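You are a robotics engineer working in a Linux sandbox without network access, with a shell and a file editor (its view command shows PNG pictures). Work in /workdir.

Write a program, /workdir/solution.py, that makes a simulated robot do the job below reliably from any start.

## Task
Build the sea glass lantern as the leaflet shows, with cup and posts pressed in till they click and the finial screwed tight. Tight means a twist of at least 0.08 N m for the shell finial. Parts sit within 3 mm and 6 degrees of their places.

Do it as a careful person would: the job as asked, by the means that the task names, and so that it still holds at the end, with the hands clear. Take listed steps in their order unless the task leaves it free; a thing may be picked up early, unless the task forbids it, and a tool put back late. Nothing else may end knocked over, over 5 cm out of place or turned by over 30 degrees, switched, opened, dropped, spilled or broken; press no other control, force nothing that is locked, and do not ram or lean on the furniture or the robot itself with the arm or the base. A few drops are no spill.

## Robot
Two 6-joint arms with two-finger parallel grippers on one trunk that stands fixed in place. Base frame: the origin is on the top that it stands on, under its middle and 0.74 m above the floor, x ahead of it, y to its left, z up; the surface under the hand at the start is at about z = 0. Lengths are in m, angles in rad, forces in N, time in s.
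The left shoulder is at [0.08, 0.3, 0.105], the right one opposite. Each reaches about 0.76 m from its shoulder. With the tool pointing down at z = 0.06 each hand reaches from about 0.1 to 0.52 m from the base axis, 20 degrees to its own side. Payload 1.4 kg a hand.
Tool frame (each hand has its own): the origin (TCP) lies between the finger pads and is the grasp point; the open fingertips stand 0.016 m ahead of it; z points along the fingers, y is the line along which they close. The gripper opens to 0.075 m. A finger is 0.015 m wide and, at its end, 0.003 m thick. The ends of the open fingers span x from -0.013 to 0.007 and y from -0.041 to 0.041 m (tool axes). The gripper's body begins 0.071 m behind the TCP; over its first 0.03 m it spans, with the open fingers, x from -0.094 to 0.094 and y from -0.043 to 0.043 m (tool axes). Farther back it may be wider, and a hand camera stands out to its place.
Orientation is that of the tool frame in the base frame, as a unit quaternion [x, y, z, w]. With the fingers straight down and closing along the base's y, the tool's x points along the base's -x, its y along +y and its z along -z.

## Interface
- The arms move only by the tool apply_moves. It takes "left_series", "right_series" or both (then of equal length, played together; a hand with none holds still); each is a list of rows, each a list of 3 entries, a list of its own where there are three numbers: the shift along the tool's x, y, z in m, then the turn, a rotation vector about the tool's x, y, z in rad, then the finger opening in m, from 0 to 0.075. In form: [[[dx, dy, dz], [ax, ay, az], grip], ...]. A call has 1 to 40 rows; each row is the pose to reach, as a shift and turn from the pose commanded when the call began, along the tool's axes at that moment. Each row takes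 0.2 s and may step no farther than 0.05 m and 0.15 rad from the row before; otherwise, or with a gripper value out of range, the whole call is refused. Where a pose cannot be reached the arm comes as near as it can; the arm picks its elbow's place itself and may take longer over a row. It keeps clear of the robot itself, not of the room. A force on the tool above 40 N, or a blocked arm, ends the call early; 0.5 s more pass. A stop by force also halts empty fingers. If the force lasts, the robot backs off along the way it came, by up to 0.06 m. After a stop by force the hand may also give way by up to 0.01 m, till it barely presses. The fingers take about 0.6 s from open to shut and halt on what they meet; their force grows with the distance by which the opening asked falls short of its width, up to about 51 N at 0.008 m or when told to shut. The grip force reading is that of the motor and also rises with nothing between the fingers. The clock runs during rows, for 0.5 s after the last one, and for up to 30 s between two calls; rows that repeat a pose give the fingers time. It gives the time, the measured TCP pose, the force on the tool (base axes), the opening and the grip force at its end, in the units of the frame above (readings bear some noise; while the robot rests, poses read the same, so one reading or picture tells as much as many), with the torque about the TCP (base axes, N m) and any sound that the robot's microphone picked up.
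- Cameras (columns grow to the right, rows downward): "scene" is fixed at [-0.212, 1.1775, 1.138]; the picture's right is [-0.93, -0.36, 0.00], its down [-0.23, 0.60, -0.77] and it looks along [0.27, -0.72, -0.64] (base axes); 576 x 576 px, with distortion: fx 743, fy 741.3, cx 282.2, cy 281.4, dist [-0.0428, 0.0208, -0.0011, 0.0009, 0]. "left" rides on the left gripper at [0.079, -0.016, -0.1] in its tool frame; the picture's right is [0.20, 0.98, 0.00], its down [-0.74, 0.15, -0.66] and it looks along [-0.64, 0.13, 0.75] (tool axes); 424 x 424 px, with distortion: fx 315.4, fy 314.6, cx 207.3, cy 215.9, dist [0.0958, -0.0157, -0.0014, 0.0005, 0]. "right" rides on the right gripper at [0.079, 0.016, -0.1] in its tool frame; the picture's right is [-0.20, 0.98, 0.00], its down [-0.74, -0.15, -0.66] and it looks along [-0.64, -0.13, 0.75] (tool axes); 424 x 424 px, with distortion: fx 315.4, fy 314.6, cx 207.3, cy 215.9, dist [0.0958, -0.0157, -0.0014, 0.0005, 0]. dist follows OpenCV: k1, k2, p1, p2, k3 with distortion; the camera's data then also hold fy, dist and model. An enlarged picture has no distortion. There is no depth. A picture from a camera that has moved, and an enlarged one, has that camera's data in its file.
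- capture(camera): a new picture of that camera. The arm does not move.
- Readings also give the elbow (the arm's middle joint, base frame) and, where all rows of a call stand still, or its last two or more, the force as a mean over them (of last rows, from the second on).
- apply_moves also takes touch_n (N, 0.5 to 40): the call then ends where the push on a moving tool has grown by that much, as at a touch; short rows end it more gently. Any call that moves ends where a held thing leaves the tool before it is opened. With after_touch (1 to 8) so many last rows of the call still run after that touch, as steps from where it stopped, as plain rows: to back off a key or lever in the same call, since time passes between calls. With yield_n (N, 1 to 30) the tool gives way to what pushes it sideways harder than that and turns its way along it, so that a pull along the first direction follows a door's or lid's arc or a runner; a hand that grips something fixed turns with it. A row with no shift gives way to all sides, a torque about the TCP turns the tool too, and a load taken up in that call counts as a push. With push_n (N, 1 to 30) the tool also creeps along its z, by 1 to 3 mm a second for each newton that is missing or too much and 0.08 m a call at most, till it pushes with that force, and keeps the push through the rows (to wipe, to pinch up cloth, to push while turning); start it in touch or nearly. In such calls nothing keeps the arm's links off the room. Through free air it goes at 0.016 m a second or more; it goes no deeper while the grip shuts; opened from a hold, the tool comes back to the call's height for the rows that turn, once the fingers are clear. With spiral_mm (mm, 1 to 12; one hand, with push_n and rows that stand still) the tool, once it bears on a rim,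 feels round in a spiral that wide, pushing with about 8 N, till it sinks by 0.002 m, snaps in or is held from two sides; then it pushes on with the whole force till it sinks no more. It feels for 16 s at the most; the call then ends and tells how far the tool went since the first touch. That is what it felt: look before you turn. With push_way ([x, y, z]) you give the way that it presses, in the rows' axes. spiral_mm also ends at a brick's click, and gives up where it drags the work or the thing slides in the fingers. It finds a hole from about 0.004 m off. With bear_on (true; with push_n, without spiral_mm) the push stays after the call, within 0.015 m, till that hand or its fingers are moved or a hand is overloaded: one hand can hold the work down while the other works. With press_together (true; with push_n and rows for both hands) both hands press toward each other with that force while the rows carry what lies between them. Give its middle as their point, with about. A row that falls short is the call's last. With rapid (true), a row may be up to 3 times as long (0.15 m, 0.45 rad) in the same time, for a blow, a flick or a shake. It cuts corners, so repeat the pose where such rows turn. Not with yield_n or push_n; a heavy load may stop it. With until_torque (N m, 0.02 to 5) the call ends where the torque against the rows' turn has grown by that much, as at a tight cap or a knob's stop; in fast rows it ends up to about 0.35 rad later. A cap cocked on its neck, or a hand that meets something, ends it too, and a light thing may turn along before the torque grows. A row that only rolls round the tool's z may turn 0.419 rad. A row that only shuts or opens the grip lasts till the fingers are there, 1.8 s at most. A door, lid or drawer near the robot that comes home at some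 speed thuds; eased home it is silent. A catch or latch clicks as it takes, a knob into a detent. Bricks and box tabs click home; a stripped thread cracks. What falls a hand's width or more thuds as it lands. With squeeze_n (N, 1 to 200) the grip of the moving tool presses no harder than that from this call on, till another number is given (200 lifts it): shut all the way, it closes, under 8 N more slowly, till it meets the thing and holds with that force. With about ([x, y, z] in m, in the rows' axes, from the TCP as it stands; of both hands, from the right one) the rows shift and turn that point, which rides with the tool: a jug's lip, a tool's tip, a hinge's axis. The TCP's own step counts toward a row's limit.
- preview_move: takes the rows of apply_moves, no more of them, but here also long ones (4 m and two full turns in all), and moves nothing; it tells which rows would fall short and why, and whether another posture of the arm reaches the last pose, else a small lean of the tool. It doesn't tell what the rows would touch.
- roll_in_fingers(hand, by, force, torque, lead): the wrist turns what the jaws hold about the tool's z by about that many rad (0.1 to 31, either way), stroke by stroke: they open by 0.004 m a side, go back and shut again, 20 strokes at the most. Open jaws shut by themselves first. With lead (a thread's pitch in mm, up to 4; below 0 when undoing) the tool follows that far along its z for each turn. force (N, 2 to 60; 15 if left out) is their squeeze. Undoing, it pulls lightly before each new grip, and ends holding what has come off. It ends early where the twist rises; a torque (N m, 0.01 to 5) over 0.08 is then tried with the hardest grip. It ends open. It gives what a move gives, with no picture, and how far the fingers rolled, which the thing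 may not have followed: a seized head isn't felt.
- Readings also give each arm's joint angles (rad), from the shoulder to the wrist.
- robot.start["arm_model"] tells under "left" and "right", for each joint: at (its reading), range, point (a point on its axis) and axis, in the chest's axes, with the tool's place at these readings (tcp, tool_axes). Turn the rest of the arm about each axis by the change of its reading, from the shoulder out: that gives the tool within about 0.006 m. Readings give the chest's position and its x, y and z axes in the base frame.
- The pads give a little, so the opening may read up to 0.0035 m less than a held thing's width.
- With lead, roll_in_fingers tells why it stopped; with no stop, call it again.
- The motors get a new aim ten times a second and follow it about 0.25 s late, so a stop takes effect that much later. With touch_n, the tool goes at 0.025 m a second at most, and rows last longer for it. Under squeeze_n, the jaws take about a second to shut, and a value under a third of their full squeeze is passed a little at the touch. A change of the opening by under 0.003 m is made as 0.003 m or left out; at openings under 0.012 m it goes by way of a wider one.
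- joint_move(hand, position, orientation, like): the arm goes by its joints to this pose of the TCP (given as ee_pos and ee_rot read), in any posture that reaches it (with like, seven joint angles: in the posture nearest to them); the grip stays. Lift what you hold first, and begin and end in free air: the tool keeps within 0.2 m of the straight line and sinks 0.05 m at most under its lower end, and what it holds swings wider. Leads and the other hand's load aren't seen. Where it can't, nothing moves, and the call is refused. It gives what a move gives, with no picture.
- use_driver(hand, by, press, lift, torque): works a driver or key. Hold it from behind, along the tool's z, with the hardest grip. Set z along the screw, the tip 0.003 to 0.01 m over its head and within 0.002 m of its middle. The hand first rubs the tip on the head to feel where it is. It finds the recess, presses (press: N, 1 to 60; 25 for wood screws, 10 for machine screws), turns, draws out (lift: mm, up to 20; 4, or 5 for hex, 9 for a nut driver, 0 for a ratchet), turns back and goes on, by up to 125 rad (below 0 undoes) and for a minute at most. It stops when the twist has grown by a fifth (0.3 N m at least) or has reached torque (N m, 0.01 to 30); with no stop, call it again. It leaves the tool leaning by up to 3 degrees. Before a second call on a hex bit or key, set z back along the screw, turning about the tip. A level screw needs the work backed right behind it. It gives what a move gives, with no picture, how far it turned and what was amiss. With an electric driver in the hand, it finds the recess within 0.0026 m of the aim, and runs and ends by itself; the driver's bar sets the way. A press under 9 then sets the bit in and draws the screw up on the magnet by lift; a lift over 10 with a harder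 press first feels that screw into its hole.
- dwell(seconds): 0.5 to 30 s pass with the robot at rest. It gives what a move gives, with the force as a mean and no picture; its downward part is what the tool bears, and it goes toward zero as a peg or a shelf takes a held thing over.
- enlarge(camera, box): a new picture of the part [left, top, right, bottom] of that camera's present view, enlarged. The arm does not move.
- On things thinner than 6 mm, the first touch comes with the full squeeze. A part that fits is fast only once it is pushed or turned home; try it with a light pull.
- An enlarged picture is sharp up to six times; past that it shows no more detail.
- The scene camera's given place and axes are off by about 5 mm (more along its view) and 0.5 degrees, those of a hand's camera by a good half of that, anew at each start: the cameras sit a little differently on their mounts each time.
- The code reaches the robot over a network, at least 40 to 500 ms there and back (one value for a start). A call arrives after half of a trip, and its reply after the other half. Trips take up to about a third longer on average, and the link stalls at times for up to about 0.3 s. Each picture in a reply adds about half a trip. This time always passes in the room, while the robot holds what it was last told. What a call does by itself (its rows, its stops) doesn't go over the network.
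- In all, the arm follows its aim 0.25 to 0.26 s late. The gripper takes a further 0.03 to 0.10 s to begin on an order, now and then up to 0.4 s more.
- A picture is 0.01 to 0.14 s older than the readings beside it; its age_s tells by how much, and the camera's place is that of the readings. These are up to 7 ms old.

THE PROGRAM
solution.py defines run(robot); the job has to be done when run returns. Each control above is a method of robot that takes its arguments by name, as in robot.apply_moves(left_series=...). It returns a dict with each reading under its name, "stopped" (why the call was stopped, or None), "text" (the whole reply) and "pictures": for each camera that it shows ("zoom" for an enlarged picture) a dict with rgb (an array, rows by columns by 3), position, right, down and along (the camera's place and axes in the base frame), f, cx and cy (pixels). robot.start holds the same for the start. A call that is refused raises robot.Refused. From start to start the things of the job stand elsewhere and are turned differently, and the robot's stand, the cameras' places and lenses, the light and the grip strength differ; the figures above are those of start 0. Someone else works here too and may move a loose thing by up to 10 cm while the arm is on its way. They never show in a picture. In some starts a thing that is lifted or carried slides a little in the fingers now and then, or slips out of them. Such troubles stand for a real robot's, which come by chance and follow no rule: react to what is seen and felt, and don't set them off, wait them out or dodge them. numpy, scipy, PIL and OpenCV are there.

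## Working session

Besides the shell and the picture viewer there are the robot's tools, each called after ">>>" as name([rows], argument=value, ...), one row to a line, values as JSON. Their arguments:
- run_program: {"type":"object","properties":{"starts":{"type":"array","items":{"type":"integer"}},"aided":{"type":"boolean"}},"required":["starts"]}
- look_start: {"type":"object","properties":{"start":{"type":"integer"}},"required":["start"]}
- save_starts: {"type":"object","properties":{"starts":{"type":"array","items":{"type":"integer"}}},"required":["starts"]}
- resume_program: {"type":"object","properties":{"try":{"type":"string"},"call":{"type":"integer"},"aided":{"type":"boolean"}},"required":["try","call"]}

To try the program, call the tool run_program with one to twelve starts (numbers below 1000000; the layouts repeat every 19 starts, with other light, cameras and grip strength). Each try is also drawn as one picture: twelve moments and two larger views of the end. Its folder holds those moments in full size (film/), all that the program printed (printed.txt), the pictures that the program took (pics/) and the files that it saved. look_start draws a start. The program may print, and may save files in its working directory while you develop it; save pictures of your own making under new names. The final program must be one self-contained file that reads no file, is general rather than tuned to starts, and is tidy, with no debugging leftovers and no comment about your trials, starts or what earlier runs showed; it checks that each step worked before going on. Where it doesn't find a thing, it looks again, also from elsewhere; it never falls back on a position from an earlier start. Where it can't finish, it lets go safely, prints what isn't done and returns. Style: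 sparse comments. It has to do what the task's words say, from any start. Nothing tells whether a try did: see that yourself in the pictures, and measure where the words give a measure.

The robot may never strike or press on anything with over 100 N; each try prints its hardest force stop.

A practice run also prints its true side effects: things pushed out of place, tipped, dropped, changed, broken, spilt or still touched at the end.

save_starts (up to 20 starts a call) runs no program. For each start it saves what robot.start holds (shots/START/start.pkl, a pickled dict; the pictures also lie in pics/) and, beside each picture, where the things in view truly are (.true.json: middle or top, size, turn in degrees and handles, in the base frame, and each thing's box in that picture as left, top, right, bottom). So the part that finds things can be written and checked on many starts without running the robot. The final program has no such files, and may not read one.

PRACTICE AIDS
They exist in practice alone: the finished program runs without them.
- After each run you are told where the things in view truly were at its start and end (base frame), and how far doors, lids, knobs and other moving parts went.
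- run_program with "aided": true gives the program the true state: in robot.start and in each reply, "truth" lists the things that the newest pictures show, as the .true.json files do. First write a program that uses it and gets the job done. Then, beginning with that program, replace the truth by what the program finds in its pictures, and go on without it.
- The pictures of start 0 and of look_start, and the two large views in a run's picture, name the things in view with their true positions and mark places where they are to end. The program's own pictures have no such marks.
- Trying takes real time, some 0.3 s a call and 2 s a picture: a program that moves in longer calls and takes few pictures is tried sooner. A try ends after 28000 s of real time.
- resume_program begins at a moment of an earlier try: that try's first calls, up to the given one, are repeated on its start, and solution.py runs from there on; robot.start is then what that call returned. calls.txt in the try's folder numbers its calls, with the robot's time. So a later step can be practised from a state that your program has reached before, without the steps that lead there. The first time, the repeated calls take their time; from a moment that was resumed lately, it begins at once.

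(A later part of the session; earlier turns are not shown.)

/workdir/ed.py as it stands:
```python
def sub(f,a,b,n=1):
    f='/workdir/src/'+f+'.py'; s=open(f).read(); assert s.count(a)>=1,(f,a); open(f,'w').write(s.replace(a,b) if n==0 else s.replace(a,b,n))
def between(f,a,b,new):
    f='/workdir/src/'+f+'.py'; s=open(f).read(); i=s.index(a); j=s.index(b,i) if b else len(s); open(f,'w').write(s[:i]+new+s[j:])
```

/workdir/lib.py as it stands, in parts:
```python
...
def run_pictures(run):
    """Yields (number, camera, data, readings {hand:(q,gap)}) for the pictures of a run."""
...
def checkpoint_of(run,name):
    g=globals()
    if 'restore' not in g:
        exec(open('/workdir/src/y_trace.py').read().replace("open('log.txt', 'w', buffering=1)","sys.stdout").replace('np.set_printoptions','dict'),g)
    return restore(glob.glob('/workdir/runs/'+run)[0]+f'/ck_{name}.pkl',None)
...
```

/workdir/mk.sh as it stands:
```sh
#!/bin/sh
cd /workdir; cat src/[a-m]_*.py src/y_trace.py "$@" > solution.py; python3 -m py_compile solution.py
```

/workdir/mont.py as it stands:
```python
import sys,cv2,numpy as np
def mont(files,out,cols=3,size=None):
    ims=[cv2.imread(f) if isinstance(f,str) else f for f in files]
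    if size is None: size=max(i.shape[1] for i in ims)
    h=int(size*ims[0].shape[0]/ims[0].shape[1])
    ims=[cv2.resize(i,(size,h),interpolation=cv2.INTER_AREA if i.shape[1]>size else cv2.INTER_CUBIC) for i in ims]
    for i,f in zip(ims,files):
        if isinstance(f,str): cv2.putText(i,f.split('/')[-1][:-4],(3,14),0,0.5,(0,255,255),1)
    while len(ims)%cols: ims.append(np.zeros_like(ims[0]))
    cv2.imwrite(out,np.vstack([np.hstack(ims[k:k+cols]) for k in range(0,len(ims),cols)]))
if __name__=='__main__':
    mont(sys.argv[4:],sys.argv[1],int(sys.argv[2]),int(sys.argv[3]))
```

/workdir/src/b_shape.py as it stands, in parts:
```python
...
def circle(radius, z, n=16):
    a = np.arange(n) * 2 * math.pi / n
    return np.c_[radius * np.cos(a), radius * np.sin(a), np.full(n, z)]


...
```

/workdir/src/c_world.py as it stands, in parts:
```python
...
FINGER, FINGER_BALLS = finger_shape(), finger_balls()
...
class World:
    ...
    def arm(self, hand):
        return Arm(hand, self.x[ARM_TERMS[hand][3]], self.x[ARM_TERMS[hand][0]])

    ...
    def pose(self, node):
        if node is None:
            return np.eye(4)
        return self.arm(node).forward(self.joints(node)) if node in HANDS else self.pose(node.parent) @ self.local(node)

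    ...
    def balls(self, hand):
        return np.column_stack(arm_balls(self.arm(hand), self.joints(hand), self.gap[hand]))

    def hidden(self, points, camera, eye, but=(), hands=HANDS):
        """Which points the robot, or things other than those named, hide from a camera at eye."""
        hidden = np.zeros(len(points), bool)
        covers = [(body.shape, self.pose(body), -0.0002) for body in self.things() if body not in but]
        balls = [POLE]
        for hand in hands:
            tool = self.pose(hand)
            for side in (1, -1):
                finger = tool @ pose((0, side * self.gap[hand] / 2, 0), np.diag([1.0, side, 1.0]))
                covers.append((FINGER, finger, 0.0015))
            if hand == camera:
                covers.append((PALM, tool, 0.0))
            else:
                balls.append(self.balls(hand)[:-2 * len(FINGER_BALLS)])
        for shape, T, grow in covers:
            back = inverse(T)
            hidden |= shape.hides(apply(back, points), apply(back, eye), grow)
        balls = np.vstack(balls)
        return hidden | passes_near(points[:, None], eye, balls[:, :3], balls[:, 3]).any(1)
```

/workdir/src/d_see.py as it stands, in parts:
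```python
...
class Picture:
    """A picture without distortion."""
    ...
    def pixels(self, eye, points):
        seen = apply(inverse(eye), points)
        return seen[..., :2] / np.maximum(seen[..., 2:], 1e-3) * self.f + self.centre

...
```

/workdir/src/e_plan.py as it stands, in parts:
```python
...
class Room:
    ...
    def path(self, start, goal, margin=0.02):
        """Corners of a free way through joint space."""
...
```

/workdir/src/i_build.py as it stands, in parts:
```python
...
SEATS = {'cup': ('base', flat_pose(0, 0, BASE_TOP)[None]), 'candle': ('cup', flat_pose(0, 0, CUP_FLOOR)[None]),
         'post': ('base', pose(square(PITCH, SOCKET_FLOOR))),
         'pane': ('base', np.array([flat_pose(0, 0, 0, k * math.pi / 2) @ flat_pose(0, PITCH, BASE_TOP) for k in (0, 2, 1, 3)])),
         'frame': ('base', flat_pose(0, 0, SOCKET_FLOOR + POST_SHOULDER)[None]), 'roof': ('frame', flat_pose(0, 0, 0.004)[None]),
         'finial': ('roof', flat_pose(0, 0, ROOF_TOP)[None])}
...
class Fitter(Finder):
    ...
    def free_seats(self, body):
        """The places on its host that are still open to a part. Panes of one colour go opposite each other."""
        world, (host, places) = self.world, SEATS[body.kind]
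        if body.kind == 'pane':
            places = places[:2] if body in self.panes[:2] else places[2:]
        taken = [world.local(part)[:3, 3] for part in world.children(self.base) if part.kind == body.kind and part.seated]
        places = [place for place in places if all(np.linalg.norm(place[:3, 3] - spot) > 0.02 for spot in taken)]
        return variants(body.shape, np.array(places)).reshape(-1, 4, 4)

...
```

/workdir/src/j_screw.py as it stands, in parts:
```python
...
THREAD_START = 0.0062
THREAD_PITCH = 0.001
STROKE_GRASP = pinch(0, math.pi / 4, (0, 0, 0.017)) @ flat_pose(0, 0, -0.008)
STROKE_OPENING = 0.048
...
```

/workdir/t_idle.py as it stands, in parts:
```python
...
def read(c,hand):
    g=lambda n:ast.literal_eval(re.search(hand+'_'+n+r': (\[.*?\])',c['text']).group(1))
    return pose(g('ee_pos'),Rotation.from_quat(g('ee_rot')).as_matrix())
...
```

```bash
cd /workdir && ls runs | tail -5; grep -n "scene" runs/037_start88/log.txt | head -30; cat sv.py; cat lib.py
```

```text
035_start94
035_start95
035_start96
036_start88
037_start88
18:  49    see 6 scene base 0.78 n719 s2 OK
19:  49    see 6 scene pane 0.95 n215 s4 OK
20:  49    sight scene [True, True] [ -0.59   1.65 142.72  10.02   9.    -2.28] +-0.25
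27:  57    see 9 scene base 0.75 n654 s1 OK
28:  57    see 9 scene pane 0.83 n241 s2 NO
30:  59    sight scene [True, False] [ -0.66  -0.84 112.68  -7.92   0.41  -0.67] +-0.58
47:  96    see 12 scene base 0.68 n674 s6 NO
49:  96    see 12 scene pane 0.32 n96 s5 NO
61: 116    see 17 scene base 0.94 n1158 s3 OK
62: 116    see 17 scene pane 0.97 n211 s7 OK
63: 116    sight scene [True, True] [  0.18  -1.79 141.96  -2.98  -1.65  -0.45] +-0.29
70: 123    see 20 scene base 0.93 n1153 s2 OK
71: 124    see 20 scene pane 1.00 n233 s6 OK
72: 124    sight scene [True, True] [ -1.09  -0.44 112.66  -3.4    1.57   5.76] +-0.17
89: 162    see 23 scene base 0.95 n1097 s10 OK
90: 162    see 23 scene pane 0.99 n138 s0 OK
import sys,glob
from mont import mont
run=glob.glob('runs/'+sys.argv[1])[0]
idx=[]
for a in sys.argv[4:]:
    if '-' in a: x,y=a.split('-'); idx+=range(int(x),int(y)+1)
    else: idx.append(int(a))
import cv2,os
mont([cv2.imread(f'{run}/s{i:03d}.jpg') for i in idx if os.path.exists(f'{run}/s{i:03d}.jpg')],'pics/v.png',int(sys.argv[2]),int(sys.argv[3]))
import pickle,sys,time,glob,os,re
def load(*names):
    for f in names: exec(compile(open(f'/workdir/src/{f}.py').read(),f,'exec'),globals())
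load(*[os.path.basename(f)[:-3] for f in sorted(glob.glob('/workdir/src/[a-m]_*.py'))])
np.set_printoptions(precision=4,suppress=True,linewidth=170)
from mont import mont
KIND={'lantern base':'base','corner post':'post','sea glass pane':'pane','top frame':'frame','lantern roof':'roof','candle cup':'cup','votive candle':'candle','shell finial':'finial','post block':'post block','pane block':'pane block'}
def true_pose(t):
    if t['name']=='shell finial' and t['tilt']>45: return pose(t['centre'],axis_turn(2,np.radians(t['yaw']+270))@axis_turn(0,np.pi/2))@pose((0,0,-.022))
    return flat_pose(*t['centre'][:2],t['foot_top_z'][0],np.radians(t['yaw']))
def draw(world,pic,bodies=None,color=(0,0,255),text=''):
    im=pic.rgb[...,::-1].copy()
    for x in Sight(world,pic,bodies or world.things(),4).pixels: cv2.circle(im,(int(round(x[0]*16)),int(round(x[1]*16))),10,color,-1,cv2.LINE_AA,4)
    cv2.putText(im,text,(3,14),0,0.5,(0,255,255),1)
    return im
def truth_world(s):
    import json
    st=pickle.load(open(f'/workdir/shots/{s}/start.pkl','rb')); w=World(st); seen=set()
    for c in ('scene','left','right'):
        for t in json.load(open(f'/workdir/shots/{s}/pics/000_{c}.true.json'))['things']:
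            kind=KIND.get(t['name'])
            if kind in(None,'post','pane') or kind in seen: continue
            seen.add(kind); b=w.add(kind); w.put(b,true_pose(t),spread(.001,.0002,.1,1))
            if kind in RACKS:
                for L in RACKS[kind][1]: w.put(w.add(RACKS[kind][0]),L,spread(.0003,.0002,.2,.3),b)
    w.put(w.add('leaflet'),flat_pose(0.61,-0.045),spread(.05,0,0,10))
    for h in HANDS: w.q[h]=home(h)
    w.wall=-0.55
    return w
def of(w,kind): return [b for b in w.things() if b.kind==kind]
def run_pictures(run):
    """Yields (number, camera, data, readings {hand:(q,gap)}) for the pictures of a run."""
    import json
    run=glob.glob('/workdir/runs/'+run)[0]
    C=pickle.load(open(run+'/calls.pkl','rb')); fs=sorted(glob.glob(run+'/pics/*.json'))
    fs=[f for f in fs if not os.path.basename(f).startswith('000') and 'true' not in f]
    k=-1; n=0; state={}
    for l in open(run+'/calls.txt'):
        l=l.split()
        if l[3]=='apply_moves': k+=1; state[C[k]['hand']]=(C[k]['q'],C[k]['gap'])
        elif l[3] in('capture','enlarge'):
            d=json.load(open(fs[n])); d['rgb']=cv2.imread(fs[n][:-4]+'png')[...,::-1].copy(); n+=1
            cam='scene' if d['position'][2]>0.7 else min(state,key=lambda h:np.linalg.norm(apply(AS_READ[h].forward(state[h][0]),(0.079,0,-0.1))-d['position']))
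            yield n-1,cam,d,dict(state)
def checkpoint_of(run,name):
    g=globals()
    if 'restore' not in g:
        exec(open('/workdir/src/y_trace.py').read().replace("open('log.txt', 'w', buffering=1)","sys.stdout").replace('np.set_printoptions','dict'),g)
    return restore(glob.glob('/workdir/runs/'+run)[0]+f'/ck_{name}.pkl',None)
LAYOUT={}
def layout(s):
    """kind -> true pose at the start of layout s%19, from all truth on file."""
    import json
    s%=19
    if s not in LAYOUT:
        ts=[t for c in ('scene','left','right') for t in json.load(open(f'/workdir/shots/{s}/pics/000_{c}.true.json'))['things']]
        for f in glob.glob(f'/workdir/runs/018_start{s+19}/survey.pkl'): ts+=[t for p in pickle.load(open(f,'rb'))['pics'] for t in p['truth'] or []]
        L={}
        for t in ts:
            kind=KIND.get(t['name'],'leaflet' if t['name']=='lantern leaflet' else None)
            if kind and kind not in L and kind not in('post','pane'): L[kind]=true_pose(t) if kind!='leaflet' else flat_pose(*t['centre'][:2],0,np.radians(t['yaw']+90))
        LAYOUT[s]=L
    return LAYOUT[s]
def fill(w,s,sig=None):
    for kind,T in layout(s).items():
        w.put(w.all(kind)[0],T,spread(.0007,.0002,.1,.5) if sig is None else sig,about=flat_pose(*T[:3,3]))
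def start_of(run):
    import json
    run=glob.glob('/workdir/runs/'+run)[0]; s=int(run.split('start')[-1])
    return pickle.load(open(f'/workdir/shots/{s}/start.pkl','rb')) if s<19 else pickle.load(open(run+'/survey.pkl','rb'))['start']
HAND_BALLS = UPPER_ARM_BALLS + len(LINK_BALLS[2]) + len(LINK_BALLS[3])
```

```bash
cd /workdir && python3 sv.py 037_start88 3 500 6 9 12
```

```text
(no output)
```

View /workdir/pics/v.png

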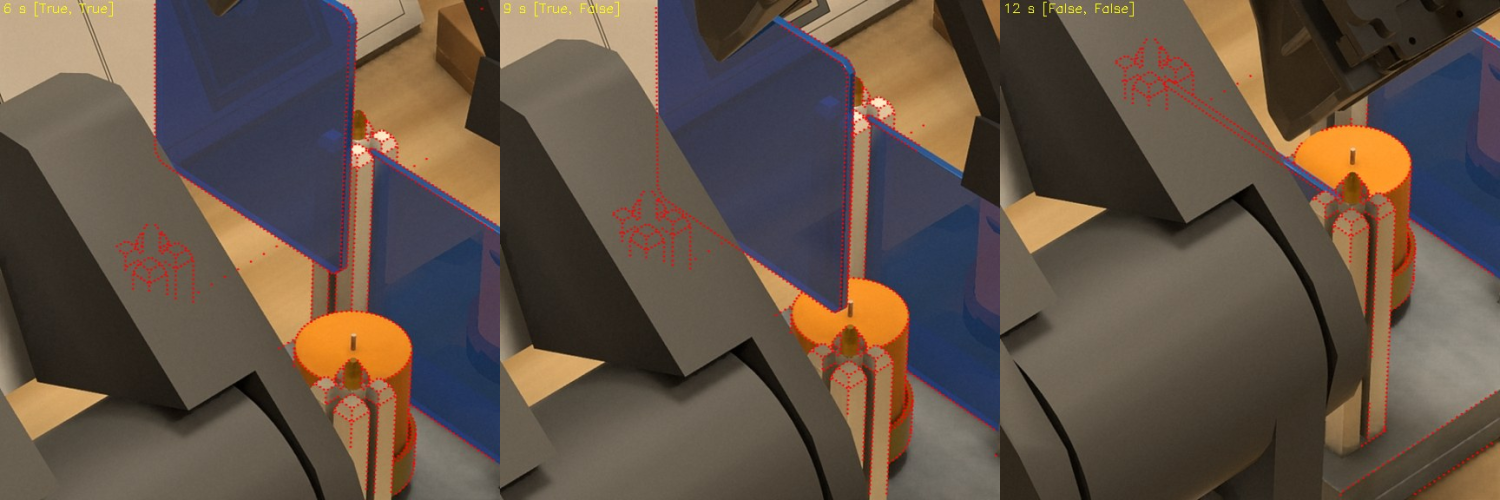

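```bash
cd /workdir && cat > t_balls.py <<'EOF'
from lib import *
import sys
w=checkpoint_of('037_start88','end' if os.path.exists('runs/037_start88/ck_end.pkl') else sorted(f[3:-4] for f in os.listdir('runs/037_start88') if f.startswith('ck_'))[0]).world
print(os.listdir('runs/037_start88')[:50])
ims=[]
for n,cam,d,state in run_pictures('037_start88'):
    if cam=='scene':
        print(n,cam,{h:s[0] for h,s in state.items()}, d['f'])
EOF
OMP_NUM_THREADS=1 python3 t_balls.py; ls runs/037_start88/film
```

```text
['s004.jpg', 's008.jpg', 'log.txt', 'film', 's016.jpg', 's000.jpg', 'calls.txt', 's003.jpg', 'solution.py', 's011.jpg', 's017.jpg', 's022.jpg', 's012.jpg', 's002.jpg', 's013.jpg', 's006.jpg', 's010.jpg', 'ck_trouble471.pkl', 's007.jpg', 's001.jpg', 's009.jpg', 's023.jpg', 's018.jpg', 's015.jpg', 'printed.txt', 's005.jpg', 's020.jpg', 's021.jpg', 's019.jpg', 'calls.pkl', 'pics', 's014.jpg', 'film.png']
6 scene {'right': array([ 1.2354, -0.0276,  1.8452,  0.814 , -0.0454, -0.1669])} 4447.7
9 scene {'right': array([ 1.2354, -0.0276,  1.8452,  0.814 , -0.0454, -0.1669])} 4447.7
12 scene {'right': array([ 1.2354, -0.0276,  1.8452,  0.814 , -0.0454, -0.1669])} 4443.8
17 scene {'right': array([ 1.2264, -0.0269,  1.8689,  0.7875, -0.0416, -0.167 ])} 4447.7
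20 scene {'right': array([ 1.23  , -0.0239,  1.9322,  0.7231, -0.0439, -0.1664])} 4447.7
23 scene {'right': array([ 1.23  , -0.0239,  1.9322,  0.7231, -0.0439, -0.1664])} 4443.8
00_757s.png
01_757s.png
02_797s.png
03_797s.png
04_797s.png
05_797s.png
06_841s.png
07_841s.png
08_841s.png
09_841s.png
10_876s.png
11_876s.pngTraceback (most recent call last):
  File "/workdir/t_balls.py", line 6, in <module>
    for n,cam,d,state in run_pictures('037_start88'):
                         ~~~~~~~~~~~~^^^^^^^^^^^^^^^
  File "/workdir/lib.py", line 42, in run_pictures
    d=json.load(open(fs[n])); d['rgb']=cv2.imread(fs[n][:-4]+'png')[...,::-1].copy(); n+=1
                     ~~^^^
IndexError: list index out of range
```

```bash
cd /workdir && cat > t_balls.py <<'EOF'
from lib import *
import sys
ims=[]
for run in sys.argv[1:]:
  w=checkpoint_of(run,'survey').world
  for n,cam,d,state in run_pictures(run):
    if cam=='scene' and 'dist' in d and len(state)==2:
        pic=Picture(cam,d); eye=w.pose(w.cameras['scene']); im=cv2.resize(pic.rgb[...,::-1],None,fx=2.5,fy=2.5,interpolation=cv2.INTER_CUBIC)
        for h,(q,g) in state.items():
            w.q[h]=q; w.gap[h]=g
            for b in w.balls(h)[:-2*len(FINGER_BALLS)]:
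                p=pic.pixels(eye,b[:3]); r=b[3]*pic.f/np.linalg.norm(b[:3]-eye[:3,3])
                cv2.circle(im,tuple(((p+.5)*2.5).astype(int).tolist()),int(r*2.5),(0,0,255),1)
        ims.append(im[300:1200,400:1440]); break
mont(ims,'pics/v.png',2,900)
EOF
OMP_NUM_THREADS=1 python3 t_balls.py 035_start88 035_start90
```

```text
(no output)
```

View /workdir/pics/v.png

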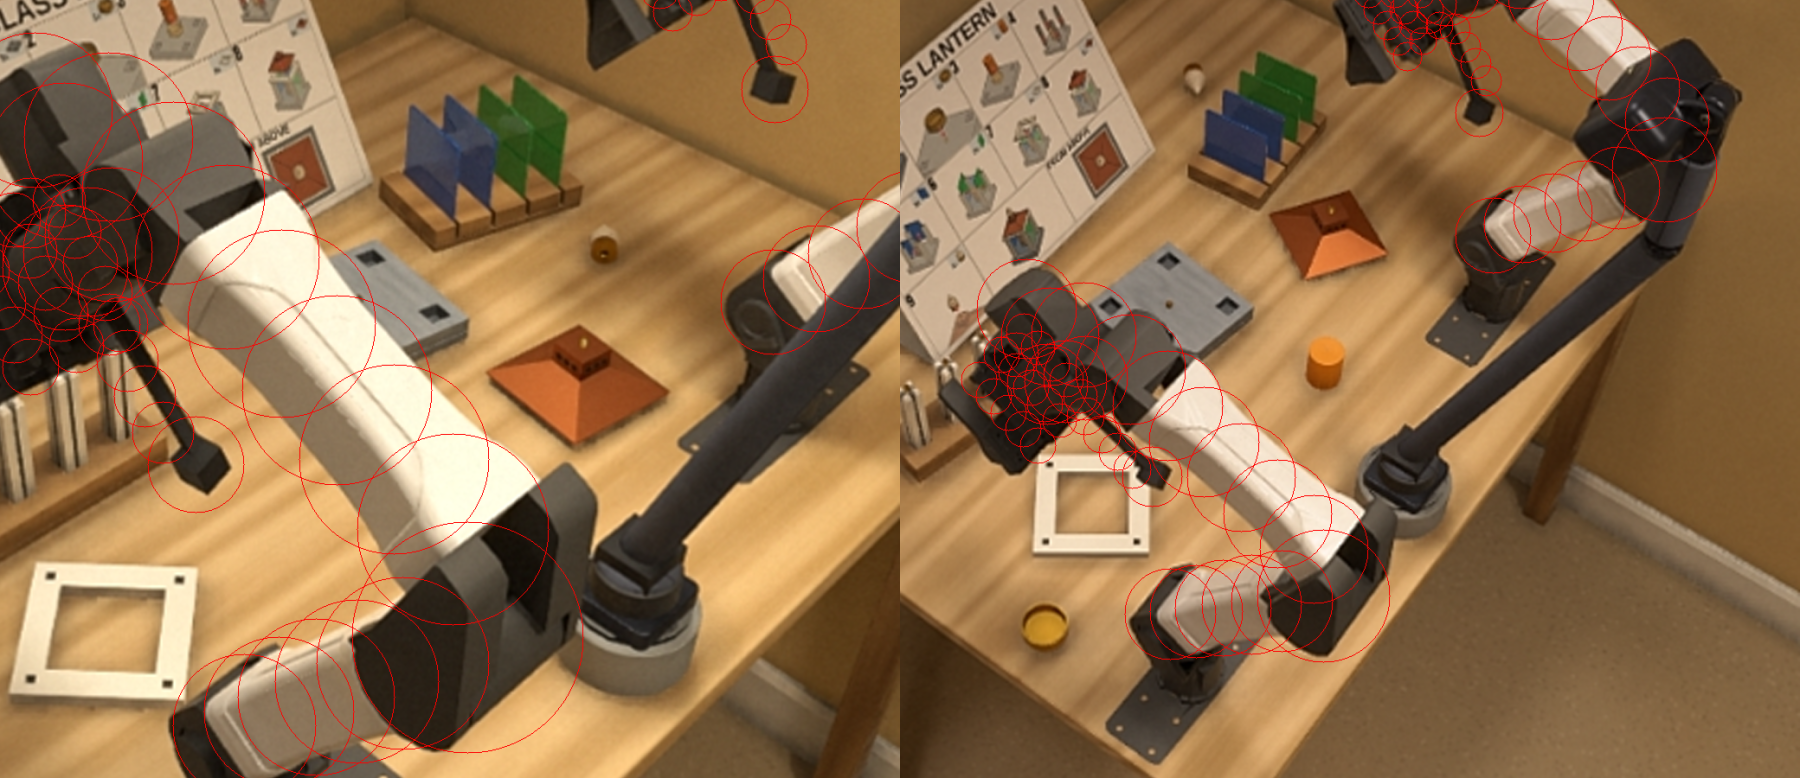

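```bash
cd /workdir && python3 - <<'EOF'
from ed import *
sub('c_world', """                balls.append(self.balls(hand)[:-2 * len(FINGER_BALLS)])
""", """                arm = self.balls(hand)[:-2 * len(FINGER_BALLS)]
                # The corners of the joints' brackets stand out beyond the large balls.
                balls.append(arm + np.outer(arm[:, 3] > 0.04, (0, 0, 0, 0.018)))
""")
EOF
cat > final.py <<'EOF'
"""Writes the stripped program to the given file."""
import glob, sys, re, ast
text = ''.join(open(f).read() for f in sorted(glob.glob('/workdir/src/[a-m]_*.py')))
text = ''.join(l for l in text.splitlines(True) if not l.rstrip().endswith('# DEBUG'))
text = re.sub(r'\n{4,}', '\n\n\n', text).rstrip() + '\n'
tree = ast.parse(text)
open(sys.argv[1], 'w').write(text)
names = [n.id for n in ast.walk(tree) if isinstance(n, ast.Name) and isinstance(n.ctx, ast.Load)] + [n.attr for n in ast.walk(tree) if isinstance(n, ast.Attribute) and isinstance(n.ctx, ast.Load)]
defined = [n.name for n in ast.walk(tree) if isinstance(n, (ast.FunctionDef, ast.ClassDef))] + [n.id for s in tree.body if isinstance(s, ast.Assign) for t in s.targets for n in ast.walk(t) if isinstance(n, ast.Name)]
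defined += [n.attr for n in ast.walk(tree) if isinstance(n, ast.Attribute) and isinstance(n.ctx, ast.Store)]
print('unused:', sorted({d for d in defined if d not in names and not d.startswith('__')}))
for f in ast.walk(tree):
    if isinstance(f, ast.FunctionDef):
        loads = {n.id for n in ast.walk(f) if isinstance(n, ast.Name) and isinstance(n.ctx, ast.Load)}
        stores = {n.id for n in ast.walk(f) if isinstance(n, ast.Name) and isinstance(n.ctx, ast.Store)} | {a.arg for a in f.args.args}
        extra = stores - loads - {'_', 'self'}
        if extra: print('unused in', f.name, extra)
import builtins, symtable
def walk(t):
    for s in t.get_symbols():
        if s.is_global() and s.is_referenced(): yield s.get_name()
    for c in t.get_children(): yield from walk(c)
top = symtable.symtable(text, 'x', 'exec')
known = {s.get_name() for s in top.get_symbols() if s.is_assigned() or s.is_imported() or s.is_namespace()}
print('undefined:', sorted({n for n in walk(top) if n not in known and not hasattr(builtins, n)}))
print(len(text.splitlines()), 'lines; longest', max(map(len, text.splitlines())), '; over 140:', sum(len(l) > 140 for l in text.splitlines()))
EOF
python3 final.py /tmp/final.py; ./mk.sh
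```

```text
unused: ['THREAD_PITCH']
unused in free_seats {'host'}
unused in cost {'q'}
unused in cost {'q'}
undefined: []
2406 lines; longest 165 ; over 140: 15
```

```bash
cd /workdir && python3 - <<'EOF'
from ed import *
sub('j_screw', "THREAD_PITCH = 0.001\n", "")
sub('i_build', "world, (host, places) = self.world, SEATS[body.kind]", "world, places = self.world, SEATS[body.kind][1]")
EOF
python3 final.py /tmp/final.py; ./mk.sh; cp -r src old/src_038
```

```text
unused: []
unused in cost {'q'}
unused in cost {'q'}
undefined: []
2405 lines; longest 165 ; over 140: 15
```

>>> run_program(starts=[97,98,99,100,101,102,103,104,105,106,107,108])

```text
start 97: the program ran to its end; ended at 1056 s after 553 calls; force stops 0; side effects: none; picture: runs/038_start97/film.png
truly, at the start (base frame, m): lantern base middle [0.203, -0.104, 0.017], turned 6.0 degrees; sea glass pane middle [0.421, -0.287, 0.057], turned 13.0 degrees; sea glass pane middle [0.439, -0.365, 0.057], turned 13.0 degrees; sea glass pane middle [0.43, -0.326, 0.057], turned 13.0 degrees; sea glass pane middle [0.448, -0.404, 0.057], turned 13.0 degrees; votive candle middle [0.24, 0.032, 0.025], turned -134.0 degrees; top frame middle [0.201, 0.213, 0.006], turned 83.0 degrees; lantern roof middle [0.183, -0.277, 0.03], turned -173.0 degrees; corner post middle [0.377, 0.188, 0.07], turned -100.0 degrees; corner post middle [0.369, 0.139, 0.07], turned -100.0 degrees; corner post middle [0.36, 0.09, 0.07], turned -100.0 degrees; corner post middle [0.352, 0.04, 0.07], turned -100.0 degrees; candle cup middle [0.408, -0.159, 0.012], turned 162.0 degrees; shell finial middle [0.317, -0.3, 0.014], turned -106.0 degrees; pane block middle [0.435, -0.345, 0.013], turned -77.0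 degrees; post block middle [0.364, 0.114, 0.014], turned -100.0 degrees
truly, at the end (base frame, m): lantern base middle [0.203, -0.104, 0.017], turned 6.0 degrees; sea glass pane middle [0.209, -0.151, 0.075], turned 6.0 degrees; sea glass pane middle [0.155, -0.108, 0.075], turned 95.0 degrees; sea glass pane middle [0.199, -0.056, 0.075], turned 6.0 degrees; sea glass pane middle [0.251, -0.098, 0.075], turned 95.0 degrees; votive candle middle [0.204, -0.103, 0.062], turned -140.0 degrees; top frame middle [0.203, -0.104, 0.132], turned 5.0 degrees; lantern roof middle [0.203, -0.104, 0.16], turned 94.0 degrees; corner post middle [0.256, -0.147, 0.074], turned -174.0 degrees; corner post middle [0.16, -0.156, 0.074], turned -174.0 degrees; corner post middle [0.246, -0.051, 0.074], turned -174.0 degrees; corner post middle [0.151, -0.061, 0.074], turned -174.0 degrees; shell finial middle [0.203, -0.104, 0.202], turned -73.0 degrees; pane block middle [0.434, -0.345, 0.013], turned -77.0 degrees; post block middle [0.364, 0.115, 0.014], turned -100.0 degrees

start 98: the program ran to its end; ended at 1042 s after 573 calls; force stops 0; side effects: none; picture: runs/038_start98/film.png
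truly, at the start (base frame, m): lantern base middle [0.184, -0.022, 0.017], turned -82.0 degrees; sea glass pane middle [0.425, -0.232, 0.057], turned -9.0 degrees; sea glass pane middle [0.412, -0.311, 0.057], turned -9.0 degrees; sea glass pane middle [0.419, -0.271, 0.057], turned -9.0 degrees; sea glass pane middle [0.406, -0.35, 0.057], turned -9.0 degrees; votive candle middle [0.16, 0.22, 0.025], turned 99.0 degrees; top frame middle [0.219, 0.346, 0.006], turned 151.0 degrees; lantern roof middle [0.402, -0.033, 0.03], turned 85.0 degrees; corner post middle [0.456, 0.254, 0.07], turned -109.0 degrees; corner post middle [0.44, 0.206, 0.07], turned -109.0 degrees; corner post middle [0.424, 0.159, 0.07], turned -109.0 degrees; corner post middle [0.408, 0.111, 0.07], turned -109.0 degrees; candle cup middle [0.292, 0.125, 0.012], turned -119.0 degrees; shell finial middle [0.292, -0.211, 0.014], turned -61.0 degrees; pane block middle [0.416, -0.291, 0.013], turned -99.0 degrees; post block middle [0.432, 0.182, 0.014], turned -109.0 degrees
truly, at the end (base frame, m): lantern base middle [0.201, -0.02, 0.017], turned -72.0 degrees; top frame middle [0.201, -0.02, 0.132], turned -162.0 degrees; lantern roof middle [0.201, -0.02, 0.16], turned 107.0 degrees; corner post middle [0.231, 0.04, 0.074], turned -162.0 degrees; corner post middle [0.14, 0.01, 0.074], turned -161.0 degrees; corner post middle [0.171, -0.081, 0.074], turned -162.0 degrees; shell finial middle [0.201, -0.02, 0.202], turned -113.0 degrees; pane block middle [0.416, -0.291, 0.013], turned -99.0 degrees; post block middle [0.432, 0.183, 0.014], turned -109.0 degrees

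start 99: the program ran to its end; ended at 1327 s after 626 calls; force stops 0; side effects: none; picture: runs/038_start99/film.png
truly, at the start (base frame, m): lantern base middle [0.259, -0.081, 0.017], turned -131.0 degrees; sea glass pane middle [0.442, -0.192, 0.057], turned -1.0 degrees; sea glass pane middle [0.44, -0.272, 0.057], turned -1.0 degrees; sea glass pane middle [0.441, -0.232, 0.057], turned -1.0 degrees; sea glass pane middle [0.439, -0.312, 0.057], turned -1.0 degrees; votive candle middle [0.241, 0.094, 0.025], turned -68.0 degrees; top frame middle [0.218, 0.315, 0.006], turned -3.0 degrees; lantern roof middle [0.282, -0.287, 0.03], turned -2.0 degrees; corner post middle [0.407, 0.208, 0.07], turned -83.0 degrees; corner post middle [0.412, 0.158, 0.07], turned -83.0 degrees; corner post middle [0.418, 0.109, 0.07], turned -83.0 degrees; corner post middle [0.424, 0.059, 0.07], turned -83.0 degrees; candle cup middle [0.442, -0.044, 0.012], turned 89.0 degrees; shell finial middle [0.475, -0.465, 0.014], turned -96.0 degrees; pane block middle [0.44, -0.252, 0.013], turned -91.0 degrees; post block middle [0.415, 0.134, 0.014], turned -83.0 degrees
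truly, at the end (base frame, m): lantern base middle [0.243, -0.069, 0.017], turned -163.0 degrees; sea glass pane middle [0.257, -0.116, 0.075], turned 17.0 degrees; sea glass pane middle [0.289, -0.055, 0.075], turned 107.0 degrees; sea glass pane middle [0.229, -0.024, 0.075], turned 17.0 degrees; votive candle middle [0.243, -0.07, 0.062], turned -80.0 degrees; top frame middle [0.243, -0.069, 0.132], turned -164.0 degrees; lantern roof middle [0.243, -0.069, 0.16], turned 15.0 degrees; corner post middle [0.184, -0.037, 0.074], turned -163.0 degrees; corner post middle [0.275, -0.01, 0.074], turned -163.0 degrees; corner post middle [0.211, -0.129, 0.074], turned -163.0 degrees; corner post middle [0.303, -0.101, 0.074], turned -163.0 degrees; shell finial middle [0.243, -0.069, 0.202], turned -74.0 degrees; pane block middle [0.44, -0.252, 0.013], turned -91.0 degrees; post block middle [0.415, 0.134, 0.014], turned -83.0 degrees; thumb nut middle [0.545, 0.51, 0.008], turned 90.0 degrees; wick bar middle [0.48, 0.58, 0.007], turned -90.0 degrees

start 100: the program ran to its end; ended at 1099 s after 577 calls; force stops 0; side effects: none; picture: runs/038_start100/film.png
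truly, at the start (base frame, m): lantern base middle [0.248, -0.122, 0.017], turned 23.0 degrees; sea glass pane middle [0.391, -0.284, 0.057], turned -9.0 degrees; sea glass pane middle [0.378, -0.362, 0.057], turned -9.0 degrees; sea glass pane middle [0.385, -0.323, 0.057], turned -9.0 degrees; sea glass pane middle [0.372, -0.402, 0.057], turned -9.0 degrees; votive candle middle [0.351, 0.052, 0.025], turned 4.0 degrees; top frame middle [0.185, 0.19, 0.006], turned -77.0 degrees; lantern roof middle [0.211, -0.364, 0.03], turned 100.0 degrees; corner post middle [0.34, 0.293, 0.07], turned -97.0 degrees; corner post middle [0.334, 0.244, 0.07], turned -97.0 degrees; corner post middle [0.329, 0.194, 0.07], turned -97.0 degrees; corner post middle [0.323, 0.144, 0.07], turned -97.0 degrees; candle cup middle [0.442, -0.099, 0.012], turned 3.0 degrees; pane block middle [0.381, -0.343, 0.013], turned -99.0 degrees; post block middle [0.332, 0.219, 0.014], turned -97.0 degrees; lantern leaflet middle [0.603, -0.112, 0.133], turned -88.0 degrees
truly, at the end (base frame, m): lantern base middle [0.242, -0.058, 0.017], turned 18.0 degrees; sea glass pane middle [0.227, -0.012, 0.075], turned 18.0 degrees; sea glass pane middle [0.256, -0.103, 0.075], turned 18.0 degrees; sea glass pane middle [0.197, -0.073, 0.075], turned 108.0 degrees; votive candle middle [0.242, -0.059, 0.062], turned -21.0 degrees; top frame middle [0.242, -0.058, 0.132], turned -73.0 degrees; lantern roof middle [0.242, -0.058, 0.16], turned -164.0 degrees; corner post middle [0.302, -0.089, 0.074], turned -162.0 degrees; corner post middle [0.211, -0.119, 0.074], turned -162.0 degrees; corner post middle [0.273, 0.002, 0.074], turned -162.0 degrees; corner post middle [0.181, -0.027, 0.074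], turned -162.0 degrees; shell finial middle [0.242, -0.058, 0.202], turned -112.0 degrees; post block middle [0.331, 0.219, 0.014], turned -97.0 degrees; pane block middle [0.381, -0.343, 0.013], turned -99.0 degrees; lantern leaflet middle [0.603, -0.112, 0.133], turned -88.0 degrees; wick bar middle [0.48, 0.58, 0.007], turned -90.0 degrees

start 101: the program ran to its end; ended at 1064 s after 643 calls; force stops 0; side effects: none; picture: runs/038_start101/film.png
truly, at the start (base frame, m): lantern base middle [0.297, 0.06, 0.017], turned 152.0 degrees; sea glass pane middle [0.447, -0.183, 0.057], turned -22.0 degrees; sea glass pane middle [0.417, -0.258, 0.057], turned -22.0 degrees; sea glass pane middle [0.432, -0.221, 0.057], turned -22.0 degrees; sea glass pane middle [0.402, -0.295, 0.057], turned -22.0 degrees; top frame middle [0.21, 0.405, 0.006], turned 66.0 degrees; lantern roof middle [0.209, -0.153, 0.03], turned -172.0 degrees; corner post middle [0.415, 0.38, 0.07], turned -117.0 degrees; corner post middle [0.393, 0.335, 0.07], turned -117.0 degrees; corner post middle [0.37, 0.291, 0.07], turned -117.0 degrees; corner post middle [0.348, 0.246, 0.07], turned -117.0 degrees; candle cup middle [0.467, -0.041, 0.012], turned 111.0 degrees; shell finial middle [0.565, -0.286, 0.014], turned -55.0 degrees; pane block middle [0.425, -0.239, 0.013], turned -112.0 degrees; post block middle [0.381, 0.313, 0.014], turned -117.0 degrees; lantern leaflet middle [0.619, 0.01, 0.133], turned -90.0 degrees
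truly, at the end (base frame, m): lantern base middle [0.284, 0.041, 0.017], turned 111.0 degrees; sea glass pane middle [0.239, 0.025, 0.075], turned 111.0 degrees; sea glass pane middle [0.267, 0.087, 0.075], turned 21.0 degrees; top frame middle [0.284, 0.041, 0.132], turned -70.0 degrees; lantern roof middle [0.284, 0.041, 0.16], turned -161.0 degrees; corner post middle [0.256, -0.02, 0.074], turned -159.0 degrees; corner post middle [0.312, 0.103, 0.074], turned -159.0 degrees; corner post middle [0.222, 0.069, 0.074], turned -159.0 degrees; shell finial middle [0.284, 0.041, 0.202], turned -42.0 degrees; post block middle [0.381, 0.313, 0.014], turned -117.0 degrees; pane block middle [0.425, -0.239, 0.013], turned -112.0 degrees

start 102: the program ran to its end; ended at 1294 s after 684 calls; force stops 0; side effects: none; picture: runs/038_start102/film.png
truly, at the start (base frame, m): lantern base middle [0.158, -0.079, 0.017], turned -10.0 degrees; sea glass pane middle [0.366, -0.308, 0.057], turned 6.0 degrees; sea glass pane middle [0.374, -0.388, 0.057], turned 6.0 degrees; sea glass pane middle [0.37, -0.348, 0.057], turned 6.0 degrees; sea glass pane middle [0.378, -0.428, 0.057], turned 6.0 degrees; votive candle middle [0.509, 0.174, 0.025], turned -62.0 degrees; top frame middle [0.187, 0.149, 0.006], turned -48.0 degrees; lantern roof middle [0.23, -0.299, 0.03], turned 10.0 degrees; corner post middle [0.393, 0.286, 0.07], turned -100.0 degrees; corner post middle [0.384, 0.237, 0.07], turned -100.0 degrees; corner post middle [0.376, 0.188, 0.07], turned -100.0 degrees; candle cup middle [0.424, 0.023, 0.012], turned 92.0 degrees; shell finial middle [0.356, -0.176, 0.014], turned -21.0 degrees; pane block middle [0.372, -0.368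, 0.013], turned -84.0 degrees; post block middle [0.38, 0.212, 0.014], turned -100.0 degrees; lantern leaflet middle [0.582, -0.102, 0.133], turned -86.0 degrees
truly, at the end (base frame, m): lantern base middle [0.219, -0.052, 0.017], turned 2.0 degrees; sea glass pane middle [0.221, -0.1, 0.075], turned 2.0 degrees; sea glass pane middle [0.267, -0.05, 0.075], turned 92.0 degrees; sea glass pane middle [0.218, -0.004, 0.075], turned 2.0 degrees; sea glass pane middle [0.171, -0.054, 0.075], turned 92.0 degrees; votive candle middle [0.219, -0.052, 0.062], turned -58.0 degrees; top frame middle [0.219, -0.052, 0.132], turned -89.0 degrees; lantern roof middle [0.219, -0.052, 0.16], turned 90.0 degrees; corner post middle [0.268, -0.098, 0.074], turned -178.0 degrees; corner post middle [0.172, -0.101, 0.074], turned -178.0 degrees; corner post middle [0.169, -0.005, 0.074], turned -178.0 degrees; shell finial middle [0.219, -0.052, 0.202], turned -118.0 degrees; pane block middle [0.372, -0.368, 0.013], turned -84.0 degrees; post block middle [0.38, 0.212, 0.014], turned -100.0 degrees; lantern leaflet middle [0.582, -0.102, 0.133], turned -86.0 degrees

start 103: the program ran to its end; ended at 1124 s after 534 calls; force stops 0; side effects: none; picture: runs/038_start103/film.png
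truly, at the start (base frame, m): lantern base middle [0.335, -0.05, 0.017], turned -3.0 degrees; sea glass pane middle [0.451, -0.305, 0.057], turned -9.0 degrees; sea glass pane middle [0.438, -0.384, 0.057], turned -9.0 degrees; sea glass pane middle [0.445, -0.344, 0.057], turned -9.0 degrees; sea glass pane middle [0.432, -0.423, 0.057], turned -9.0 degrees; votive candle middle [0.481, 0.247, 0.025], turned 5.0 degrees; top frame middle [0.22, 0.228, 0.006], turned 104.0 degrees; lantern roof middle [0.292, -0.278, 0.03], turned -94.0 degrees; corner post middle [0.401, 0.293, 0.07], turned -98.0 degrees; corner post middle [0.393, 0.244, 0.07], turned -98.0 degrees; corner post middle [0.387, 0.194, 0.07], turned -98.0 degrees; corner post middle [0.38, 0.145, 0.07], turned -98.0 degrees; candle cup middle [0.473, -0.111, 0.012], turned -20.0 degrees; shell finial middle [0.113, -0.186, 0.014], turned -25.0 degrees; pane block middle [0.441, -0.364, 0.013], turned -99.0 degrees; post block middle [0.391, 0.219, 0.014], turned -98.0 degrees
truly, at the end (base frame, m): lantern base middle [0.335, -0.05, 0.017], turned -3.0 degrees; sea glass pane middle [0.333, -0.097, 0.075], turned -3.0 degrees; sea glass pane middle [0.337, -0.002, 0.075], turned -3.0 degrees; sea glass pane middle [0.383, -0.051, 0.075], turned 87.0 degrees; votive candle middle [0.334, -0.05, 0.062], turned -102.0 degrees; top frame middle [0.335, -0.05, 0.132], turned -3.0 degrees; lantern roof middle [0.335, -0.05, 0.16], turned -94.0 degrees; corner post middle [0.381, -0.1, 0.074], turned 178.0 degrees; corner post middle [0.285, -0.096, 0.074], turned 178.0 degrees; corner post middle [0.289, 0.0, 0.074], turned 178.0 degrees; shell finial middle [0.335, -0.05, 0.202], turned -86.0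 degrees; post block middle [0.39, 0.219, 0.014], turned -98.0 degrees; pane block middle [0.441, -0.364, 0.013], turned -99.0 degrees; thumb nut middle [0.545, 0.51, 0.008], turned 90.0 degrees; wick bar middle [0.48, 0.58, 0.007], turned -90.0 degrees

start 104: the program ran to its end; ended at 699 s after 451 calls; force stops 0; side effects: none; picture: runs/038_start104/film.png
truly, at the start (base frame, m): lantern base middle [0.284, -0.199, 0.017], turned 84.0 degrees; sea glass pane middle [0.36, -0.345, 0.057], turned 0.0 degrees; sea glass pane middle [0.36, -0.425, 0.057], turned 0.0 degrees; sea glass pane middle [0.36, -0.385, 0.057], turned 0.0 degrees; sea glass pane middle [0.361, -0.465, 0.057], turned 0.0 degrees; votive candle middle [0.386, -0.028, 0.025], turned 43.0 degrees; top frame middle [0.228, 0.206, 0.006], turned 30.0 degrees; lantern roof middle [0.206, -0.368, 0.03], turned 113.0 degrees; corner post middle [0.424, 0.238, 0.07], turned -106.0 degrees; corner post middle [0.41, 0.19, 0.07], turned -106.0 degrees; corner post middle [0.396, 0.142, 0.07], turned -106.0 degrees; corner post middle [0.382, 0.094, 0.07], turned -106.0 degrees; candle cup middle [0.27, -0.016, 0.012], turned 174.0 degrees; shell finial middle [0.603, -0.475, 0.014], turned -172.0 degrees; post block middle [0.403, 0.166, 0.014], turned -106.0 degrees; pane block middle [0.36, -0.405, 0.013], turned -90.0 degrees
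truly, at the end (base frame, m): lantern base middle [0.282, -0.156, 0.017], turned 88.0 degrees; sea glass pane middle [0.36, -0.345, 0.057], turned 0.0 degrees; sea glass pane middle [0.36, -0.425, 0.057], turned 0.0 degrees; sea glass pane middle [0.36, -0.385, 0.057], turned 0.0 degrees; sea glass pane middle [0.361, -0.465, 0.057], turned 0.0 degrees; votive candle middle [0.282, -0.156, 0.062], turned 30.0 degrees; top frame middle [0.228, 0.206, 0.006], turned 30.0 degrees; lantern roof middle [0.206, -0.368, 0.03], turned 113.0 degrees; corner post middle [0.219, 0.018, 0.062], turned 177.0 degrees; corner post middle [0.328, -0.206, 0.074], turned 178.0 degrees; corner post middle [0.332, -0.11, 0.074], turned 178.0 degrees; corner post middle [0.236, -0.106, 0.074], turned 178.0 degrees; candle cup middle [0.282, -0.156, 0.038], turned 142.0 degrees; shell finial middle [0.603, -0.475, 0.014], turned -172.0 degrees; pane block middle [0.36, -0.405, 0.013], turned -90.0 degrees; post block middle [0.402, 0.166, 0.014], turned -106.0 degrees
Stopped, as the post did not click. Not done: post, pane, pane, pane, pane, frame, roof, finial, tightening the finial.

start 105: the program ran to its end; ended at 1122 s after 583 calls; force stops 0; side effects: none; picture: runs/038_start105/film.png
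truly, at the start (base frame, m): lantern base middle [0.343, 0.023, 0.017], turned -111.0 degrees; sea glass pane middle [0.434, -0.21, 0.057], turned -7.0 degrees; sea glass pane middle [0.424, -0.289, 0.057], turned -7.0 degrees; sea glass pane middle [0.429, -0.249, 0.057], turned -7.0 degrees; sea glass pane middle [0.419, -0.329, 0.057], turned -7.0 degrees; votive candle middle [0.471, 0.128, 0.025], turned 10.0 degrees; top frame middle [0.239, 0.359, 0.006], turned -97.0 degrees; lantern roof middle [0.143, -0.078, 0.03], turned -60.0 degrees; corner post middle [0.392, 0.329, 0.07], turned -87.0 degrees; corner post middle [0.395, 0.279, 0.07], turned -87.0 degrees; corner post middle [0.398, 0.229, 0.07], turned -87.0 degrees; corner post middle [0.401, 0.179, 0.07], turned -87.0 degrees; candle cup middle [0.392, -0.116, 0.012], turned 112.0 degrees; shell finial middle [0.261, -0.224, 0.014], turned -81.0 degrees; pane block middle [0.426, -0.269, 0.013], turned -97.0 degrees; post block middle [0.396, 0.254, 0.014], turned -87.0 degrees
truly, at the end (base frame, m): lantern base middle [0.327, 0.033, 0.017], turned -82.0 degrees; sea glass pane middle [0.334, -0.014, 0.075], turned 8.0 degrees; sea glass pane middle [0.374, 0.04, 0.075], turned 99.0 degrees; sea glass pane middle [0.32, 0.081, 0.075], turned 8.0 degrees; sea glass pane middle [0.279, 0.026, 0.075], turned 98.0 degrees; top frame middle [0.327, 0.033, 0.132], turned 98.0 degrees; lantern roof middle [0.327, 0.033, 0.16], turned -83.0 degrees; corner post middle [0.272, 0.074, 0.074], turned -171.0 degrees; corner post middle [0.286, -0.021, 0.074], turned -171.0 degrees; corner post middle [0.367, 0.088, 0.074], turned -82.0 degrees; corner post middle [0.381, -0.007, 0.074], turned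 -172.0 degrees; shell finial middle [0.327, 0.033, 0.202], turned -125.0 degrees; post block middle [0.396, 0.254, 0.014], turned -87.0 degrees; pane block middle [0.426, -0.269, 0.013], turned -97.0 degrees

start 106: the program ran to its end; ended at 1026 s after 571 calls; force stops 0; side effects: none; picture: runs/038_start106/film.png
truly, at the start (base frame, m): lantern base middle [0.366, 0.029, 0.017], turned 91.0 degrees; sea glass pane middle [0.446, -0.186, 0.057], turned -15.0 degrees; sea glass pane middle [0.425, -0.263, 0.057], turned -15.0 degrees; sea glass pane middle [0.436, -0.224, 0.057], turned -15.0 degrees; sea glass pane middle [0.415, -0.302, 0.057], turned -15.0 degrees; top frame middle [0.216, 0.369, 0.006], turned -140.0 degrees; lantern roof middle [0.214, -0.364, 0.03], turned 103.0 degrees; corner post middle [0.419, 0.366, 0.07], turned -84.0 degrees; corner post middle [0.425, 0.316, 0.07], turned -84.0 degrees; corner post middle [0.43, 0.267, 0.07], turned -84.0 degrees; corner post middle [0.435, 0.217, 0.07], turned -84.0 degrees; candle cup middle [0.274, -0.145, 0.012], turned -91.0 degrees; shell finial middle [0.131, -0.24, 0.014], turned 164.0 degrees; post block middle [0.427, 0.292, 0.014], turned -84.0 degrees; pane block middle [0.43, -0.244, 0.013], turned -105.0 degrees; lantern leaflet middle [0.616, 0.019, 0.133], turned -90.0 degrees
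truly, at the end (base frame, m): lantern base middle [0.366, 0.029, 0.017], turned 91.0 degrees; sea glass pane middle [0.367, -0.019, 0.075], turned 1.0 degrees; sea glass pane middle [0.319, 0.028, 0.075], turned 91.0 degrees; sea glass pane middle [0.365, 0.077, 0.075], turned 1.0 degrees; sea glass pane middle [0.414, 0.029, 0.075], turned 91.0 degrees; top frame middle [0.366, 0.029, 0.132], turned 90.0 degrees; lantern roof middle [0.366, 0.029, 0.16], turned -91.0 degrees; corner post middle [0.318, 0.076, 0.074], turned -89.0 degrees; corner post middle [0.413, 0.078, 0.074], turned -89.0 degrees; corner post middle [0.319, -0.02, 0.074], turned -179.0 degrees; corner post middle [0.415, -0.018, 0.074], turned -89.0 degrees; shell finial middle [0.366, 0.029, 0.202], turned -67.0 degrees; post block middle [0.427, 0.292, 0.014], turned -84.0 degrees; pane block middle [0.43, -0.244, 0.013], turned -105.0 degrees

start 107: the program ran to its end; ended at 1081 s after 586 calls; force stops 0; side effects: none; picture: runs/038_start107/film.png
truly, at the start (base frame, m): lantern base middle [0.381, -0.127, 0.017], turned 169.0 degrees; sea glass pane middle [0.448, -0.296, 0.057], turned -17.0 degrees; sea glass pane middle [0.425, -0.373, 0.057], turned -17.0 degrees; sea glass pane middle [0.436, -0.335, 0.057], turned -17.0 degrees; sea glass pane middle [0.414, -0.411, 0.057], turned -17.0 degrees; votive candle middle [0.546, 0.243, 0.025], turned -154.0 degrees; top frame middle [0.261, 0.264, 0.006], turned -137.0 degrees; lantern roof middle [0.192, -0.197, 0.03], turned 81.0 degrees; corner post middle [0.404, 0.284, 0.07], turned -92.0 degrees; corner post middle [0.403, 0.234, 0.07], turned -92.0 degrees; corner post middle [0.401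, 0.184, 0.07], turned -92.0 degrees; candle cup middle [0.203, -0.01, 0.012], turned -116.0 degrees; shell finial middle [0.296, -0.374, 0.014], turned 127.0 degrees; pane block middle [0.431, -0.354, 0.013], turned -107.0 degrees; post block middle [0.402, 0.209, 0.014], turned -92.0 degrees; thumb nut middle [0.545, 0.51, 0.008], turned 90.0 degrees
truly, at the end (base frame, m): lantern base middle [0.339, -0.045, 0.017], turned 179.0 degrees; sea glass pane middle [0.291, -0.045, 0.075], turned 89.0 degrees; sea glass pane middle [0.34, 0.002, 0.075], turned -1.0 degrees; top frame middle [0.339, -0.045, 0.132], turned 88.0 degrees; lantern roof middle [0.339, -0.045, 0.16], turned 87.0 degrees; corner post middle [0.388, 0.002, 0.074], turned -91.0 degrees; corner post middle [0.29, -0.092, 0.074], turned 179.0 degrees; shell finial middle [0.339, -0.045, 0.202], turned -138.0 degrees; pane block middle [0.431, -0.354, 0.013], turned -107.0 degrees; post block middle [0.401, 0.209, 0.014], turned -92.0 degrees; lantern leaflet middle [0.619, -0.09, 0.133], turned -90.0 degrees; thumb nut middle [0.545, 0.51, 0.008], turned 90.0 degrees; wick bar middle [0.48, 0.58, 0.007], turned -90.0 degrees

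start 108: the program ran to its end; ended at 1144 s after 610 calls; force stops 0; side effects: none; picture: runs/038_start108/film.png
truly, at the start (base frame, m): lantern base middle [0.371, 0.022, 0.017], turned -55.0 degrees; sea glass pane middle [0.319, -0.143, 0.057], turned 6.0 degrees; sea glass pane middle [0.327, -0.223, 0.057], turned 6.0 degrees; sea glass pane middle [0.323, -0.183, 0.057], turned 6.0 degrees; sea glass pane middle [0.331, -0.262, 0.057], turned 6.0 degrees; votive candle middle [0.115, 0.092, 0.025], turned 175.0 degrees; top frame middle [0.209, 0.384, 0.006], turned 63.0 degrees; lantern roof middle [0.111, -0.102, 0.03], turned -6.0 degrees; corner post middle [0.416, 0.372, 0.07], turned -75.0 degrees; corner post middle [0.429, 0.323, 0.07], turned -75.0 degrees; corner post middle [0.442, 0.275, 0.07], turned -75.0 degrees; corner post middle [0.455, 0.227, 0.07], turned -75.0 degrees; candle cup middle [0.222, 0.234, 0.012], turned -8.0 degrees; shell finial middle [0.57, -0.289, 0.014], turned 170.0 degrees; post block middle [0.436, 0.299, 0.014], turned -75.0 degrees; pane block middle [0.325, -0.203, 0.013], turned -84.0 degrees
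truly, at the end (base frame, m): lantern base middle [0.291, 0.014, 0.017], turned -80.0 degrees; sea glass pane middle [0.244, 0.005, 0.075], turned 100.0 degrees; top frame middle [0.291, 0.014, 0.132], turned -80.0 degrees; lantern roof middle [0.291, 0.014, 0.16], turned 9.0 degrees; corner post middle [0.253, -0.042, 0.074], turned -169.0 degrees; corner post middle [0.235, 0.053, 0.074], turned -170.0 degrees; corner post middle [0.33, 0.07, 0.074], turned -169.0 degrees; shell finial middle [0.291, 0.014, 0.202], turned -59.0 degrees; pane block middle [0.325, -0.203, 0.013], turned -84.0 degrees; post block middle [0.435, 0.299, 0.014], turned -75.0 degrees
```

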